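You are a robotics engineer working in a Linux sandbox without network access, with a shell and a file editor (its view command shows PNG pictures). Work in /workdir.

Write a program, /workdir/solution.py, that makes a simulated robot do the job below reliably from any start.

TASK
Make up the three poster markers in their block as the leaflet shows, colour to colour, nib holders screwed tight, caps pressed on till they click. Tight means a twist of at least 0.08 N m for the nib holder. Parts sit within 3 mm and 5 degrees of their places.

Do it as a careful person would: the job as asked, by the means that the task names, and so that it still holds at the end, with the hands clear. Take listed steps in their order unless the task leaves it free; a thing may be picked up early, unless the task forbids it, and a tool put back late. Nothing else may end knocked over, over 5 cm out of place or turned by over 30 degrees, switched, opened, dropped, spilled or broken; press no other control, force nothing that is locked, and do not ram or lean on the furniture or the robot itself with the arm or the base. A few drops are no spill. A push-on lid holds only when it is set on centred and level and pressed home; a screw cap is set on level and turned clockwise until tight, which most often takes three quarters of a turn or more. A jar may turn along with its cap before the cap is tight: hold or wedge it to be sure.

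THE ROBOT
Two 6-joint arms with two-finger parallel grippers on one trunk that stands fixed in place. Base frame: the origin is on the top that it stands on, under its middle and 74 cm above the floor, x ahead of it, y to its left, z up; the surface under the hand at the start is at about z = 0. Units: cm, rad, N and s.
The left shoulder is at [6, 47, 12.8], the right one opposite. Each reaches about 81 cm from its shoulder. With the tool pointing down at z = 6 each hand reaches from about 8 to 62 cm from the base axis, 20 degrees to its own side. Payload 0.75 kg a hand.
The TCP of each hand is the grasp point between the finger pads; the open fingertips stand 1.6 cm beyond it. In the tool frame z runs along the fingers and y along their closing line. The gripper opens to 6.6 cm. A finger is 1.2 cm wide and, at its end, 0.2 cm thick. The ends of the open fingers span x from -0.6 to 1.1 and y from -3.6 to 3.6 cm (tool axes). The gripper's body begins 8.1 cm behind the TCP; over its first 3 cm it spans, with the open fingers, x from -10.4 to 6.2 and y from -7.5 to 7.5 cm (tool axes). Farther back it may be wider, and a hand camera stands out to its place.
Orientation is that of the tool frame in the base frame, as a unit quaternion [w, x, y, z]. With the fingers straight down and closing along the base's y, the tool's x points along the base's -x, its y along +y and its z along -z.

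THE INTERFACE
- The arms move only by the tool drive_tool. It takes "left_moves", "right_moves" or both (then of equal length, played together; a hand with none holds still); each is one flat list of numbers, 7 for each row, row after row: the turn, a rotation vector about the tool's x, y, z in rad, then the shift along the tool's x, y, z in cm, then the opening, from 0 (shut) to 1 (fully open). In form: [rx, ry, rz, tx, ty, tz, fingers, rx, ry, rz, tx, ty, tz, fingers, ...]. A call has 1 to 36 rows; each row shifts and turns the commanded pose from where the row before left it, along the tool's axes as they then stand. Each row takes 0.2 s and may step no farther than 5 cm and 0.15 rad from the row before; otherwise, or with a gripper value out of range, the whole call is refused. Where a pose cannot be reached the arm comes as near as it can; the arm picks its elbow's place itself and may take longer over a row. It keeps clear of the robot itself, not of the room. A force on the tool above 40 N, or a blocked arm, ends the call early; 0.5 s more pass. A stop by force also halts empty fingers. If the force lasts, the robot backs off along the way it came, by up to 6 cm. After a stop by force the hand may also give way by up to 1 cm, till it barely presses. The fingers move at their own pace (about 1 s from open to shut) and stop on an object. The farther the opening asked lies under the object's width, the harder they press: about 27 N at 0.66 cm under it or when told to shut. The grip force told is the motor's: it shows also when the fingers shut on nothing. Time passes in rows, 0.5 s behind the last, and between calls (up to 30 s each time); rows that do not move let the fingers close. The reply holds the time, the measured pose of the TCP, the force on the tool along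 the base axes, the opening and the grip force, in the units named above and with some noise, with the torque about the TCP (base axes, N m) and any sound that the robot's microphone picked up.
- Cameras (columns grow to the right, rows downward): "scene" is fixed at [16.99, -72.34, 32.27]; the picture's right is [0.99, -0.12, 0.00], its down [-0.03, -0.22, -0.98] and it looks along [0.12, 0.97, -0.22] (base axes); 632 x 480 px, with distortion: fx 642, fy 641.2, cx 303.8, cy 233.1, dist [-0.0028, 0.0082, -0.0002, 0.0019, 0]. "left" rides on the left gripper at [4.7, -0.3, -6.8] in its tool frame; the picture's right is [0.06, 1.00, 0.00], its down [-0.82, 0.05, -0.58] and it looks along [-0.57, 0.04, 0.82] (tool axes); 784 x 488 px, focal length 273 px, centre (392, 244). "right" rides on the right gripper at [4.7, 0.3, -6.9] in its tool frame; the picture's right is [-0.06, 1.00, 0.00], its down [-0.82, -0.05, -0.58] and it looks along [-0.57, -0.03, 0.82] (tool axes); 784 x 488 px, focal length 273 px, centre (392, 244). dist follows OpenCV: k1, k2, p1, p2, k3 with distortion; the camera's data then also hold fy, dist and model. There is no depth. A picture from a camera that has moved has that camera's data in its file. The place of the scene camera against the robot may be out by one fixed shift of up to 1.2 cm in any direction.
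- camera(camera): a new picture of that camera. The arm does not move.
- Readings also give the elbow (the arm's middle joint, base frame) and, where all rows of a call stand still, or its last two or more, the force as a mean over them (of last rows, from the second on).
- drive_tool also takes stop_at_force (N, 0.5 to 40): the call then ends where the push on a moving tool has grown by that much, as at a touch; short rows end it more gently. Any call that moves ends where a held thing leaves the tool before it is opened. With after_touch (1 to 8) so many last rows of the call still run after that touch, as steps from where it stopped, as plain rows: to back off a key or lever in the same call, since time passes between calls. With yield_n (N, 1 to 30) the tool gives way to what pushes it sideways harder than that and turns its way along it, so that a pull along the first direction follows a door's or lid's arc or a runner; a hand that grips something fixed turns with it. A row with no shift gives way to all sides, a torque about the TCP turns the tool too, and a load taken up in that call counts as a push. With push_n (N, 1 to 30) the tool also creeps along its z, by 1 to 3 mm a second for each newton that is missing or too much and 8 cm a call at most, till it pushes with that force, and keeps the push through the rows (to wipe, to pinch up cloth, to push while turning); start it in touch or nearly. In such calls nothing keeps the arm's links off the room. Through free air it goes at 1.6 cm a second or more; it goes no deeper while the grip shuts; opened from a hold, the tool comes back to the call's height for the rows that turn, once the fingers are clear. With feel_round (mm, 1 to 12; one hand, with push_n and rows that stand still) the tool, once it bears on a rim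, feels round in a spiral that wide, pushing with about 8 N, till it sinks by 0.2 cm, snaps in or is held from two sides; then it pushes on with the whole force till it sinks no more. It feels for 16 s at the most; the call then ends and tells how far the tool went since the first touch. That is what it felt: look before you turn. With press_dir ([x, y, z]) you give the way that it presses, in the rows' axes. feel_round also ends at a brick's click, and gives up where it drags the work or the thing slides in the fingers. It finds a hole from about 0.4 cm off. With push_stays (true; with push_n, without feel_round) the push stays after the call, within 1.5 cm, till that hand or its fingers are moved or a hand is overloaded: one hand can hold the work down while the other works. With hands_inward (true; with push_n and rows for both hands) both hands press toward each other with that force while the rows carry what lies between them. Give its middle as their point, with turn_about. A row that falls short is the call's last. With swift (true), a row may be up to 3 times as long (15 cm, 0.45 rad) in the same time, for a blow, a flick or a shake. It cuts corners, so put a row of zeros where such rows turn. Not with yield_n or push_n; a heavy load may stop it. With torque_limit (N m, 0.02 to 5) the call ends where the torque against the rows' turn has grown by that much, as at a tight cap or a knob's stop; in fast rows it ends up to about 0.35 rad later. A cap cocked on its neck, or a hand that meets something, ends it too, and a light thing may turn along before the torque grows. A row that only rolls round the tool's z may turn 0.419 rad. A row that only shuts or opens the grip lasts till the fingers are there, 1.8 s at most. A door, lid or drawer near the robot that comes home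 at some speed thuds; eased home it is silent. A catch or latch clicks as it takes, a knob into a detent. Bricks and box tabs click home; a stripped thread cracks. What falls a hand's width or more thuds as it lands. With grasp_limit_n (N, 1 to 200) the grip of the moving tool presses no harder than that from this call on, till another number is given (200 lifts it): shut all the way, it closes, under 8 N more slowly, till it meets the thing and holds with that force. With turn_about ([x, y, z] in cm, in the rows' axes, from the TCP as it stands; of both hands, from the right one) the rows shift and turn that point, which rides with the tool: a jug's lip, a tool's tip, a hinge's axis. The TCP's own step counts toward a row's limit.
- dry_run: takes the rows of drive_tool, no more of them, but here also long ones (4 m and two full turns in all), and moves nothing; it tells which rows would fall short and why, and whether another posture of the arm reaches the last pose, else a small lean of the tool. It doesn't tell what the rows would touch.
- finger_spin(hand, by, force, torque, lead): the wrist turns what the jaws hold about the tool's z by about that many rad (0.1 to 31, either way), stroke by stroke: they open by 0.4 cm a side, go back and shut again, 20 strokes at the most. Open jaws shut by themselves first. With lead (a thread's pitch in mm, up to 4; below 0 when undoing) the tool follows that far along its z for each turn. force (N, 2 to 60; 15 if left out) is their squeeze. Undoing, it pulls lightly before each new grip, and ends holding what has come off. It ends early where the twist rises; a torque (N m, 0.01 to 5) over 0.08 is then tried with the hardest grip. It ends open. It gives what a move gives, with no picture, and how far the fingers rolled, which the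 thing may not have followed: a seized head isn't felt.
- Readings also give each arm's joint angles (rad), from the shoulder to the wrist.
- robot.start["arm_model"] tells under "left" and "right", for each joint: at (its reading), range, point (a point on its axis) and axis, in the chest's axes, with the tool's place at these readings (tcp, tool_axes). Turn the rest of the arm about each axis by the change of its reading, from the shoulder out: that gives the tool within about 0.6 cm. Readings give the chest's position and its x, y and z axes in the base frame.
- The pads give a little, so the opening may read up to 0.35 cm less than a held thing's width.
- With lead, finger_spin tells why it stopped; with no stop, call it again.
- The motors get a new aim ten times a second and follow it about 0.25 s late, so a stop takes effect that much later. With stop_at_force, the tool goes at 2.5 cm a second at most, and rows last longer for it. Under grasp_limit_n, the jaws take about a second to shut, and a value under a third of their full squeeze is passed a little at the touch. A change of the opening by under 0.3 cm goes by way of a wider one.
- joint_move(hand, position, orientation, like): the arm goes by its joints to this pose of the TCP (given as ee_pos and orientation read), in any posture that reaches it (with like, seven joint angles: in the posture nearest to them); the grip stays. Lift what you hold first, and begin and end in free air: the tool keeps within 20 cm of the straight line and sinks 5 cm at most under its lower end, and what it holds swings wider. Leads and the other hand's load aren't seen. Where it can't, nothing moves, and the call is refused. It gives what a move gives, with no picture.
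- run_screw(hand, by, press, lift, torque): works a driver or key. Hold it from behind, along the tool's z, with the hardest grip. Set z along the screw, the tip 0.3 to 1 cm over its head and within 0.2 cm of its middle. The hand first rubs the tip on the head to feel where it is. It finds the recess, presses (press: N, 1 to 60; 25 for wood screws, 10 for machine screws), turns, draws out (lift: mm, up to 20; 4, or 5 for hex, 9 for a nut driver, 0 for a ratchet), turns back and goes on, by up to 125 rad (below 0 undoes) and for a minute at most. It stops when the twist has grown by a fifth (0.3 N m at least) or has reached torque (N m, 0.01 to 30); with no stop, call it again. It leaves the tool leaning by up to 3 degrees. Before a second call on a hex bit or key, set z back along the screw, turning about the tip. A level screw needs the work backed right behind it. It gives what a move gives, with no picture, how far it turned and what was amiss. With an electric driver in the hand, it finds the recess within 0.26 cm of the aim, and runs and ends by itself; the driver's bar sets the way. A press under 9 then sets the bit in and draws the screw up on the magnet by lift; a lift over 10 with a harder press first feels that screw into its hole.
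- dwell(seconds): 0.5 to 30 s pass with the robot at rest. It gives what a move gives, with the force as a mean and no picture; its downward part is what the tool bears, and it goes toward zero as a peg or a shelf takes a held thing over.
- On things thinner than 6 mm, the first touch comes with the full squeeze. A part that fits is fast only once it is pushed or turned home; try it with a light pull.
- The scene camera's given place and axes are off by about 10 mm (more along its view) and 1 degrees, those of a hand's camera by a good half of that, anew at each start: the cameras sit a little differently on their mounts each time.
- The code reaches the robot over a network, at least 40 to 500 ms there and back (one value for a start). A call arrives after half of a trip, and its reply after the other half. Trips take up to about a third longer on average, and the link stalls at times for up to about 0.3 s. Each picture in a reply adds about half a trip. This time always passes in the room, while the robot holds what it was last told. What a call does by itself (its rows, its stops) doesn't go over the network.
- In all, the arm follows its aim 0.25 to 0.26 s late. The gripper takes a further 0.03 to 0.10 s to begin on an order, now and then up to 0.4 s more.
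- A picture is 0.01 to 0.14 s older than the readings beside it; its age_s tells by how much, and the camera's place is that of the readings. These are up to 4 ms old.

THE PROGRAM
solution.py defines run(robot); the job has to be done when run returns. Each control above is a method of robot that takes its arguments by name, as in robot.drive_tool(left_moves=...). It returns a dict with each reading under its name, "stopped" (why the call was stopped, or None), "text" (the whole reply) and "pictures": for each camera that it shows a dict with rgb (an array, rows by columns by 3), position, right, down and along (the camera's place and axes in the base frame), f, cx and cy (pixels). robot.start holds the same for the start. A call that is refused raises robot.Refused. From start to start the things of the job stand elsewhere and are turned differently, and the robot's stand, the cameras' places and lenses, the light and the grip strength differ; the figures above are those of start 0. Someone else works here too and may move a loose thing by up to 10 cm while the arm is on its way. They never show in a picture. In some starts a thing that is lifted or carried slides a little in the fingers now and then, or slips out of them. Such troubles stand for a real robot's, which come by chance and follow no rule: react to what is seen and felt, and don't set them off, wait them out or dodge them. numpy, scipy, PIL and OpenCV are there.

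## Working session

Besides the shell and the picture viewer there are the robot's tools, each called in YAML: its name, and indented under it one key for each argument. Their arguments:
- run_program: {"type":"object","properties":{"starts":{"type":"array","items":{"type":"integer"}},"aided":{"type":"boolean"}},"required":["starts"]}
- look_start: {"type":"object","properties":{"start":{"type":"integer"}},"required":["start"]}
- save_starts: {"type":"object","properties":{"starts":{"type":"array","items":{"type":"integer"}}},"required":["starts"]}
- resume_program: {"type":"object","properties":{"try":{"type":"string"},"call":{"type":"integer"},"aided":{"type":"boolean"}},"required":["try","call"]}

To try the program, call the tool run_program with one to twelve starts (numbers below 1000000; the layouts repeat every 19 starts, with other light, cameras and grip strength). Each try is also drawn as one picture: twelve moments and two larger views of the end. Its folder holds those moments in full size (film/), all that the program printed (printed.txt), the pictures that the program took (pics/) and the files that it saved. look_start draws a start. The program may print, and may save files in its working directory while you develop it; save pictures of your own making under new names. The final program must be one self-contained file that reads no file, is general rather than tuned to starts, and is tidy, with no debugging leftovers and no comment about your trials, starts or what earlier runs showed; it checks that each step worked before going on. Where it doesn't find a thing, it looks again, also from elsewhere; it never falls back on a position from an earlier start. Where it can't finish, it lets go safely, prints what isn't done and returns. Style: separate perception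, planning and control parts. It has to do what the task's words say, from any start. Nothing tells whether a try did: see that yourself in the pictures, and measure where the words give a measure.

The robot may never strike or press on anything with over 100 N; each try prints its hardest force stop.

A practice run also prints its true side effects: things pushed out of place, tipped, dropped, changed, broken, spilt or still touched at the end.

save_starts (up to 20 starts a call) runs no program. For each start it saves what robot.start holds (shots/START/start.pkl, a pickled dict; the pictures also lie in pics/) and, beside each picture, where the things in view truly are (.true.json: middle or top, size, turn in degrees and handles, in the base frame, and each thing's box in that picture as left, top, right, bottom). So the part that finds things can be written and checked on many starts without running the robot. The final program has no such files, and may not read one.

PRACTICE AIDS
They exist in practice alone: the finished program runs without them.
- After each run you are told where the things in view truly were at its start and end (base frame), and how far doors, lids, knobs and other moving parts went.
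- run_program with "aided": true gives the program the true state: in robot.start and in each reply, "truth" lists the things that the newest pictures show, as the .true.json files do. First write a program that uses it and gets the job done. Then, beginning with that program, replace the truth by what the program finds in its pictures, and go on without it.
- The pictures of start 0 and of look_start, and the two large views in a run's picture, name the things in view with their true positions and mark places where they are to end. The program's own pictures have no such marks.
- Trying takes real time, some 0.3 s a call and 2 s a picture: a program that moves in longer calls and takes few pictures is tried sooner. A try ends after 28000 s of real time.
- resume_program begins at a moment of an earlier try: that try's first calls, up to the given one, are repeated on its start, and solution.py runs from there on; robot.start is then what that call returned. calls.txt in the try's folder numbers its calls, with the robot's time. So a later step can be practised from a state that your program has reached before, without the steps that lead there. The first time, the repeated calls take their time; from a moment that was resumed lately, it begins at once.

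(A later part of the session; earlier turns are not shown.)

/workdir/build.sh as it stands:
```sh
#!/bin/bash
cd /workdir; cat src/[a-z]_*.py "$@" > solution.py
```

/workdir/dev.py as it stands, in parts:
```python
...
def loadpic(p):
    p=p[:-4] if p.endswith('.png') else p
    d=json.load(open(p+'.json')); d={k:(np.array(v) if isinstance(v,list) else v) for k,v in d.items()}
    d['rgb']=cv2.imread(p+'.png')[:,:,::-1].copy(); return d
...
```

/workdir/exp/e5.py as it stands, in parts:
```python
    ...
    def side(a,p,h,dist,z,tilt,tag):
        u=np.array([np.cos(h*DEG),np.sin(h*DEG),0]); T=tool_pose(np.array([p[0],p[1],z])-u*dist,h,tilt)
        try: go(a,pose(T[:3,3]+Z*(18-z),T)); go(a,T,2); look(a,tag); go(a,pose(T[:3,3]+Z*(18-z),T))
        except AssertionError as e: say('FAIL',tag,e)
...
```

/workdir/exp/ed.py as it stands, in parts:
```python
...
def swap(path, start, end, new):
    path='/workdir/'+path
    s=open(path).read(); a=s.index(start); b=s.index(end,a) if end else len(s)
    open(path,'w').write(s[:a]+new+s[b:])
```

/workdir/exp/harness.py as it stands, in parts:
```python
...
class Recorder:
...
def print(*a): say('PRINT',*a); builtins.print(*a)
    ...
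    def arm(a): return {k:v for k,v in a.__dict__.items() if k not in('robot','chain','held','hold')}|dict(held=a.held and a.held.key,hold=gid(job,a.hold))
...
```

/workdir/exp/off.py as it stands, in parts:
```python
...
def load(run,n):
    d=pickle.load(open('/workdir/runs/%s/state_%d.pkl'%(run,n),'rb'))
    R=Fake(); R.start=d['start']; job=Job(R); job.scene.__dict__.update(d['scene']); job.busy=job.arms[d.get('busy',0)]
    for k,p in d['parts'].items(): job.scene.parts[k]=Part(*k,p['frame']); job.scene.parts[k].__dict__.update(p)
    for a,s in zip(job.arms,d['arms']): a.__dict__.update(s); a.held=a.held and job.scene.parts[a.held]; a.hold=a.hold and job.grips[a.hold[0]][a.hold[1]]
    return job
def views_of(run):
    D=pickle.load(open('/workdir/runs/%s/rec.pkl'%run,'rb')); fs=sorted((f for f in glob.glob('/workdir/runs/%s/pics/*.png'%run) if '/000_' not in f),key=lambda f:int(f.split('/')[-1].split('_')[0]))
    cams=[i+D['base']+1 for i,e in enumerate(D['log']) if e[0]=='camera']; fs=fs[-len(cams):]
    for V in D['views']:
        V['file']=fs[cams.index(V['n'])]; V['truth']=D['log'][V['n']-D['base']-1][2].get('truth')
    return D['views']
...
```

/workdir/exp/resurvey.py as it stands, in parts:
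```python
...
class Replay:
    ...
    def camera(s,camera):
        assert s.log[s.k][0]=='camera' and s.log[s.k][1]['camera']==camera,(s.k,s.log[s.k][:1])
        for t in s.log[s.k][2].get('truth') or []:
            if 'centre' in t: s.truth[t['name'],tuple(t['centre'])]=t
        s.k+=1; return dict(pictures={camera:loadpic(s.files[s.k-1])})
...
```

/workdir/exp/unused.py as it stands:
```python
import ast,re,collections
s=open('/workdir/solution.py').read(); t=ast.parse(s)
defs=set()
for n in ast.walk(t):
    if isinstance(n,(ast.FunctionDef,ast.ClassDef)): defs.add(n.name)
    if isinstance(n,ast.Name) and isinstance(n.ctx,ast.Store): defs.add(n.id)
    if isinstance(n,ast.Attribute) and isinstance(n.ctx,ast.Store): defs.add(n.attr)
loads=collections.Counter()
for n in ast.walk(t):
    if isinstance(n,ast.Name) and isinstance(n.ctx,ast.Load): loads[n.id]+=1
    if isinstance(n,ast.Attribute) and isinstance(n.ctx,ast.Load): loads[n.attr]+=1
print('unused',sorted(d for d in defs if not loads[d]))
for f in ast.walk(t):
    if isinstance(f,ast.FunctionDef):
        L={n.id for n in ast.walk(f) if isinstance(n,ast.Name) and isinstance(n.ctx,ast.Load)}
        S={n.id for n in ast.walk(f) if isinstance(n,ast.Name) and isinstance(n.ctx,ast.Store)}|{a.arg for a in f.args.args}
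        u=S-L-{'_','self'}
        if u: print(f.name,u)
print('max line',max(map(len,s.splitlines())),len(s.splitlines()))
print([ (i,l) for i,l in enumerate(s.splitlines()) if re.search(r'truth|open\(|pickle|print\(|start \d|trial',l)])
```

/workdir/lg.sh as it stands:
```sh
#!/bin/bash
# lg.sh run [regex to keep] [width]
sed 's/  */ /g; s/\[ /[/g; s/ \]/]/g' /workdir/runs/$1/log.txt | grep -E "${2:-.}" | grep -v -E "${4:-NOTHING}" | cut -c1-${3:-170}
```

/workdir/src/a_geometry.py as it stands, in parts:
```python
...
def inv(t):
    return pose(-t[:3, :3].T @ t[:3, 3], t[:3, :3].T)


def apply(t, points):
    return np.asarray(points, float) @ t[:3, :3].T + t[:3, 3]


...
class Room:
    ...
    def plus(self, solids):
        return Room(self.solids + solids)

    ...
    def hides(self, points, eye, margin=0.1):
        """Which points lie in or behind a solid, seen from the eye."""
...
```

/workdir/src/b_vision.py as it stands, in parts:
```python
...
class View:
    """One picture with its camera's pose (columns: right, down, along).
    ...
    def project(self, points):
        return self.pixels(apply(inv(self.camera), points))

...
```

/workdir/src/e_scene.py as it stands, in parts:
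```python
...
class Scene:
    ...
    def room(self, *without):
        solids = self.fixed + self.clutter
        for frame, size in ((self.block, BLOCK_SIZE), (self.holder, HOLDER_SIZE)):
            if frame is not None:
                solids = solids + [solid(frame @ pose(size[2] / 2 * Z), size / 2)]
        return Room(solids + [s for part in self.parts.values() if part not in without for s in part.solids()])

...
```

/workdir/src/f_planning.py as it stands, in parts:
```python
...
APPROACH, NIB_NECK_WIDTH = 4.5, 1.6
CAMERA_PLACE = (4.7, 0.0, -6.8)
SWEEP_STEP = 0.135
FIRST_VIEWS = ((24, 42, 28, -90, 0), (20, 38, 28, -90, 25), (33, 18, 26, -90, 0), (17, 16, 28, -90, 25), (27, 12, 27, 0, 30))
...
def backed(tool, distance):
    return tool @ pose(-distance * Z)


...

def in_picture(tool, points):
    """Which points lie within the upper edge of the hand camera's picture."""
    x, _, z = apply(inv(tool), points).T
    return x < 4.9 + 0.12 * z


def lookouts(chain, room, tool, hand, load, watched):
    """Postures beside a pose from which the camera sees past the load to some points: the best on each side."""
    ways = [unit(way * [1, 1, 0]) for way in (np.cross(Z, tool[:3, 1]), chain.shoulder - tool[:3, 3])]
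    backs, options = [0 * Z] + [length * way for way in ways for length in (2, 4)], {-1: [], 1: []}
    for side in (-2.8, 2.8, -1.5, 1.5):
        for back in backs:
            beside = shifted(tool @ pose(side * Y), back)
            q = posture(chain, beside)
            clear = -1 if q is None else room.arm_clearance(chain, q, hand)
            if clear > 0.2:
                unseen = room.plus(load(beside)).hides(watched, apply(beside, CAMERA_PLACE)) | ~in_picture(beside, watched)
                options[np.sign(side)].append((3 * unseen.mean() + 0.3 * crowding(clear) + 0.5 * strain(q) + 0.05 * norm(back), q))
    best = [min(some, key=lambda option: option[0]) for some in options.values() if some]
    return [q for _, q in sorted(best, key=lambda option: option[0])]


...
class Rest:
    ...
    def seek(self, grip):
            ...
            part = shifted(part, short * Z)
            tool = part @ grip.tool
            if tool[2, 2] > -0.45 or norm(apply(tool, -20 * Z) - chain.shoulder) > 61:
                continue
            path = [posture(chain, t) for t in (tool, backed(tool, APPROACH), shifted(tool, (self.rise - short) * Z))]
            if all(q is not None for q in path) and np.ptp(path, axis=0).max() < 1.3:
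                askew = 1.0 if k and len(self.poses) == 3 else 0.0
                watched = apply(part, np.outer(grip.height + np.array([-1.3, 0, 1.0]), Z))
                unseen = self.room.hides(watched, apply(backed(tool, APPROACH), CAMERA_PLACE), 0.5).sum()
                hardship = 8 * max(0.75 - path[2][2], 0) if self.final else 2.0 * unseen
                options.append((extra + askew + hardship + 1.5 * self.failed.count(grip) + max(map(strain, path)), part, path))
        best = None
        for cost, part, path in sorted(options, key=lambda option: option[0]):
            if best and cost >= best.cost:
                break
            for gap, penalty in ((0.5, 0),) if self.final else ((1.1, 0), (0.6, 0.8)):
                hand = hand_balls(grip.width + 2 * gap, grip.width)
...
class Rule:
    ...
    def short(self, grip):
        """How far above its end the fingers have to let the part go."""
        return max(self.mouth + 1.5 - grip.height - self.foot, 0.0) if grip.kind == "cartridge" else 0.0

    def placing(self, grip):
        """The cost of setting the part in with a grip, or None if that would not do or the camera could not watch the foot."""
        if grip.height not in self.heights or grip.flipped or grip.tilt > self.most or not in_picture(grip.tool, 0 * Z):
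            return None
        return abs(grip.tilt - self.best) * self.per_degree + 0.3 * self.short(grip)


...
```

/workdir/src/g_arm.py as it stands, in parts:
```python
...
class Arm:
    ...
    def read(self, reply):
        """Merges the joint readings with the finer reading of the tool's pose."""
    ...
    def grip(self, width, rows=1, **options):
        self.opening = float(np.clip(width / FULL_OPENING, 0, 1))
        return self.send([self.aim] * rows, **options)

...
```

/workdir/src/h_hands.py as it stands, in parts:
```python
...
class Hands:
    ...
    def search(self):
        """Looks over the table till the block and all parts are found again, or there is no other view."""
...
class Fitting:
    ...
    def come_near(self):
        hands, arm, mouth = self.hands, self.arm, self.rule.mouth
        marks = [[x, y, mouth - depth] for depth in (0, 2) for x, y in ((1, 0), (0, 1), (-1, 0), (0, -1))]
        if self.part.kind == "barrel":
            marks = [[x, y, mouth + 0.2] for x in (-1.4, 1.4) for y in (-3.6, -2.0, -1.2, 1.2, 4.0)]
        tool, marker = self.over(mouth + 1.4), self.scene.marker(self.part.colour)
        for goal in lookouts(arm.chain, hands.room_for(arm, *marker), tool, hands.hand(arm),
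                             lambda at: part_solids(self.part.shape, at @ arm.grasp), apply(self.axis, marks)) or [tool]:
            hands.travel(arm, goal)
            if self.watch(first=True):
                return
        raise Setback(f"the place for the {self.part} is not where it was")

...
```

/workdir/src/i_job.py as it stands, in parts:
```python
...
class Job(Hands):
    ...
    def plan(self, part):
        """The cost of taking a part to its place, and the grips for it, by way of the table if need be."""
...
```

View /workdir/view/a.png

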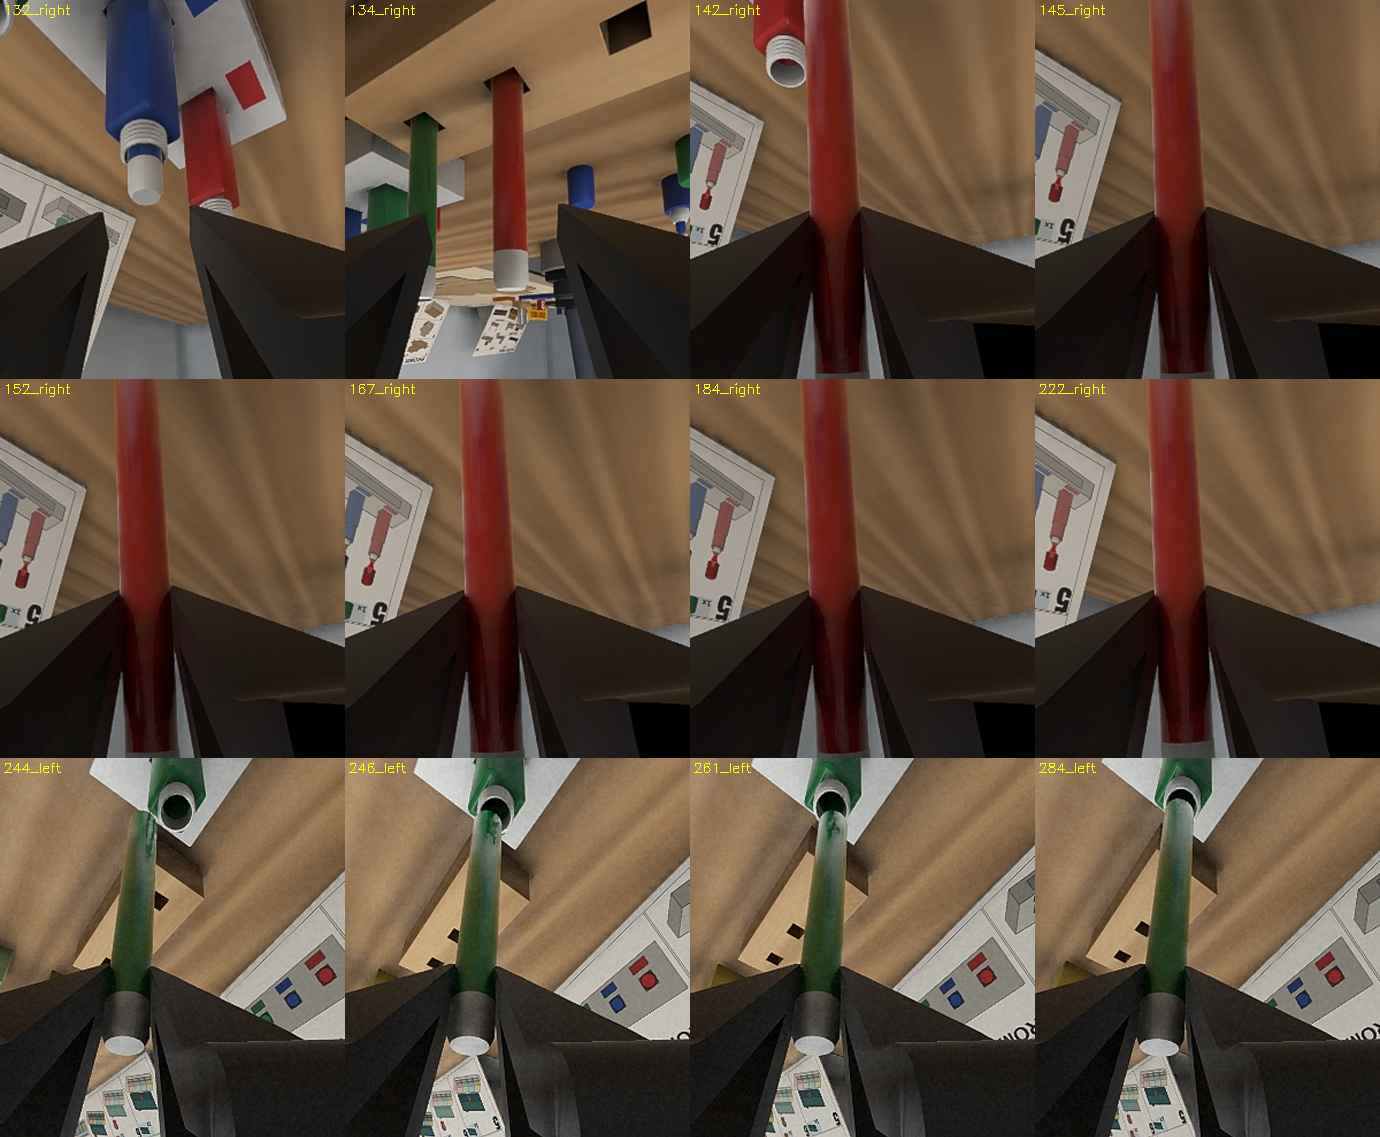

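```bash
cd /workdir && ./lg.sh 057_start134 '^\[(11[0-9]|12[0-9]|13[0-4]) ' 150 'slide|travel|SNAP|paint' | sed 's/^\[\([0-9]*\) [0-9]*s [0-9]*\]/\1/' | head -40; D=runs/057_start134; ls $D | grep -E 'f1[1-5]' | tr '\n' ' '; cat > /tmp/s2.py <<'E'
from exp.off import *
job=load('057_start134',110)
for a in job.arms: print(a.side,a.mount[:3,3],a.given_mount[:3,3],np.degrees(np.arctan2(-a.mount[0,2],a.mount[2,2])))
for V in views_of('057_start134'):
    if V['held'] and V['held'][0]=='cartridge':
        a=job.arms[V['side']=='right']; v=View(loadpic(V['file']),a.mount)
        t=[t for t in V['truth'] if 'cartridge'==t['name'][-9:] and t['centre'][2]>12]
        print(V['n'],V['held'],'foot',V['grasp'][:3,3],'px',v.project(V['grasp'][:3,3]),'est mid',apply(V['tool']@V['grasp'],5.75*Z),[(x['centre'],x['tilt']) for x in t])
E
./py /tmp/s2.py
```

```text
110 fit_marker [-0.15 0.09 -0.15] [0.2 0.1 -1.3] share 0.79 n 61 at [33. 8.38 5.85] block[33.0, 8.1, 1.7] t0 barrel[32.9, 8.1, 5.9] t0 trid
110 presence blue cartridge 0.87
110 PLAN red cartridge [37.93 -10.99 6.35] r45/7.0 cost 2.6 1s
112 fit_loose [-0.15 0.2 0.02] [0.2 1.4 -0.3] share 0.82 n 60
117 shut 1.13 24.4
120 fit_held [0.03 -0.01 0.08] [0.1 0.4 0.1] share 0.93 n 69
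120 fit_block None
120 fit_marker [-0.19 0.3 -0.31] [-0.2 -0.2 -2.2] share 0.75 n 44 at [33. 14.6 5.69] barrel[32.8, 14.3, 5.9] t0
120 ENTER red cartridge
124 fit_held [-0.06 -0. 0.06] [0.1 -1.4 -0.1] share 0.93 n 70
124 fit_marker [0. 0. 0.] [0. 0. 0.] share 0.00 n 0 at [32.98 14.59 6.] barrel[32.8, 14.3, 5.9] t0 tridge[33.1, 14.5, 17.4] t2
126 BLOCKED red cartridge [-0.2 0.13 11.23]
129 fit_held [-0. 0. 0.] [0.1 0.1 -0.1] share 0.91 n 69
129 fit_marker [0. 0. 0.] [0. 0. 0.] share 0.00 n 0 at [32.98 14.59 6.] barrel[32.8, 14.3, 5.9] t0 tridge[32.9, 14.3, 18.0] t3
133 ENTERED red cartridge [0.01 -0.03 9.88]
134 LOWERED red cartridge [-0.12 -0. 5.34]
f110.jpg f112.jpg f120.jpg f124.jpg f129.jpg f138.jpg f141.jpg f147.jpg f150.jpg f159.jpg left [ 4.436  0.639 -7.047] [ 4.801 -0.259 -6.775] 35.12250898407924
right [ 4.054  0.638 -6.02 ] [ 4.69   0.244 -6.764] 35.54353314582767
98 ('cartridge', 'blue') foot [ 5.579 -0.017  8.296] px [370.725   2.278] est mid [33.407  3.208 17.75 ] [([33.4, 3.0, 17.9], 2)]
101 ('cartridge', 'blue') foot [ 5.637 -0.069  8.134] px [368.972  -0.145] est mid [32.971  8.245 17.716] [([33.0, 8.1, 17.7], 1)]
120 ('cartridge', 'red') foot [5.358 0.038 6.063] px [369.251   1.735] est mid [28.584 12.076 18.004] [([28.6, 11.9, 17.9], 2)]
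124 ('cartridge', 'red') foot [5.437 0.025 6.1  ] px [368.66  -1.21] est mid [33.112 14.669 17.384] [([33.1, 14.5, 17.4], 2)]
129 ('cartridge', 'red') foot [5.234 0.006 6.283] px [369.142   7.533] est mid [32.986 14.602 18.027] [([32.9, 14.3, 18.0], 3)]
147 ('cartridge', 'green') foot [ 4.556  0.003 10.637] px [374.701  47.538] est mid [34.244  4.986 17.696] [([34.5, 5.1, 17.8], 1)]
150 ('cartridge', 'green') foot [ 4.377 -0.008 10.641] px [374.433  51.674] est mid [32.967  1.826 18.235] [([33.2, 2.0, 18.3], 0)]
```

```bash
cd /workdir && cat > /tmp/p0.py <<'E'
from exp.off import *
import sys
for run in sorted(glob.glob('/workdir/runs/057_*')+glob.glob('/workdir/runs/049_*')):
    L=open(run+'/log.txt').read(); import re
    n=int(re.search(r'\[(\d+) [^\n]*PLAN \w+ cartridge',L).group(1)); name=run.split('/')[-1]
    job=load(name,n); out=[]
    for p in job.scene.parts.values():
        if p.kind=='cartridge':
            c,m=job.plan(p); out.append('%s %.1f'%(' > '.join('%s%d/%.1f'%(a.grip.arm.side[0],a.grip.tilt,a.grip.height) for a,b in m or []),c))
    print(name,[a.mount[0,3].round(1) for a in job.arms],out)
E
./py /tmp/p0.py > /tmp/p0_old.txt 2>&1; cat > /tmp/e3.py <<'E'
from exp.ed import *
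F='src/f_planning.py'
sub(F,'CAMERA_PLACE = (4.7, 0.0, -6.8)\n','')
swap(F,'def in_picture(','def lookouts(','''def in_picture(camera, points):
    """Which points lie well within the upper edge of a hand camera's picture."""
    _, down, along = apply(inv(camera), points).T
    return down > -0.83 * along


''')
sub(F,'def lookouts(chain, room, tool, hand, load, watched):','def lookouts(chain, mount, room, tool, hand, load, watched):')
sub(F,'''                unseen = room.plus(load(beside)).hides(watched, apply(beside, CAMERA_PLACE)) | ~in_picture(beside, watched)
''','''                camera = beside @ mount
                unseen = room.plus(load(beside)).hides(watched, camera[:3, 3]) | ~in_picture(camera, watched)
''')
sub(F,'apply(backed(tool, APPROACH), CAMERA_PLACE), 0.5)','(backed(tool, APPROACH) @ grip.arm.mount)[:3, 3], 0.5)')
swap(F,'        if grip.height not in self.heights or grip.flipped','\n\nRULES','''        planned, truly = (in_picture(grip.tool @ mount, 0 * Z) for mount in (grip.arm.given_mount, grip.arm.mount))
        if grip.height not in self.heights or grip.flipped or grip.tilt > self.most or not (planned or truly):
            return None
        return abs(grip.tilt - self.best) * self.per_degree + 0.3 * self.short(grip) + 1.5 * (not truly)
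''')
sub('src/h_hands.py','lookouts(arm.chain, hands.room_for','lookouts(arm.chain, arm.mount, hands.room_for')
E
./py /tmp/e3.py; ./py /tmp/p0.py > /tmp/p0_new.txt 2>&1; cat /tmp/p0_old.txt; echo; cat /tmp/p0_new.txt; grep -n CAMERA_PLACE src/* exp/*.py
```

```text
049_start45 [np.float64(4.2), np.float64(4.4)] ['r35/9.0 2.7', 'r24/10.7 0.2', 'r24/10.7 0.2']
049_start52 [np.float64(4.3), np.float64(4.8)] ['l35/9.0 3.6', 'l24/10.7 0.2', 'r35/6.0 2.5']
049_start53 [np.float64(5.1), np.float64(4.6)] ['r24/10.7 0.8', 'r35/9.0 3.3', 'r35/9.0 1.4']
049_start54 [np.float64(5.0), np.float64(4.4)] ['l24/10.7 0.2', 'r24/10.7 0.2', 'r24/10.7 0.2']
049_start55 [np.float64(5.4), np.float64(5.0)] ['r35/9.0 1.4', 'r24/10.7 0.3', 'r24/10.7 0.2']
049_start56 [np.float64(4.6), np.float64(5.0)] ['r24/10.7 0.4', 'r24/10.7 0.3', 'r24/10.7 0.3']
057_start134 [np.float64(4.4), np.float64(4.1)] ['l24/10.7 0.2', 'r45/7.0 4.1', 'r35/9.0 1.4']
057_start137 [np.float64(4.6), np.float64(5.1)] ['r24/10.7 0.2', 'r24/10.7 0.2', 'r24/10.7 0.2']
057_start140 [np.float64(3.9), np.float64(4.7)] ['r35/9.0 2.3', 'r24/10.7 0.2', 'r24/10.7 0.2']

049_start45 [np.float64(4.2), np.float64(4.4)] ['r35/9.0 4.2', 'r24/10.7 0.2', 'r24/10.7 0.2']
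049_start52 [np.float64(4.3), np.float64(4.8)] ['r45/7.0 4.4', 'l24/10.7 0.2', 'r35/6.0 2.5']
049_start53 [np.float64(5.1), np.float64(4.6)] ['r24/10.7 0.8', 'r35/9.0 3.3', 'r35/9.0 1.4']
049_start54 [np.float64(5.0), np.float64(4.4)] ['l24/10.7 0.2', 'r24/10.7 0.2', 'r24/10.7 0.2']
049_start55 [np.float64(5.4), np.float64(5.0)] ['r35/9.0 1.4', 'r24/10.7 0.3', 'r24/10.7 0.2']
049_start56 [np.float64(4.6), np.float64(5.0)] ['r24/10.7 0.4', 'r24/10.7 0.3', 'r24/10.7 0.3']
057_start134 [np.float64(4.4), np.float64(4.1)] ['l24/10.7 0.2', 'r45/6.0 4.4', 'r24/6.0 1.8']
057_start137 [np.float64(4.6), np.float64(5.1)] ['r24/10.7 0.2', 'r24/10.7 0.2', 'r24/10.7 0.2']
057_start140 [np.float64(3.9), np.float64(4.7)] ['r35/9.0 2.3', 'r24/10.7 0.2', 'r24/10.7 0.2']
```

```bash
cd /workdir && ./build.sh && ./py exp/unused.py && cp solution.py solution_058.py && rm -rf bak/src_058 && cp -r src bak/src_058
```

```text
unused ['_', '__str__']
max line 137 2413
[(2236, '                print(f"Setback: {setback}.")'), (2247, '                    print(f"Setback: {setback}.")'), (2248, '        print("Not done: " + ", ".join(self.undone()) + "." if self.undone() else "All three markers are made up.")')]
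```

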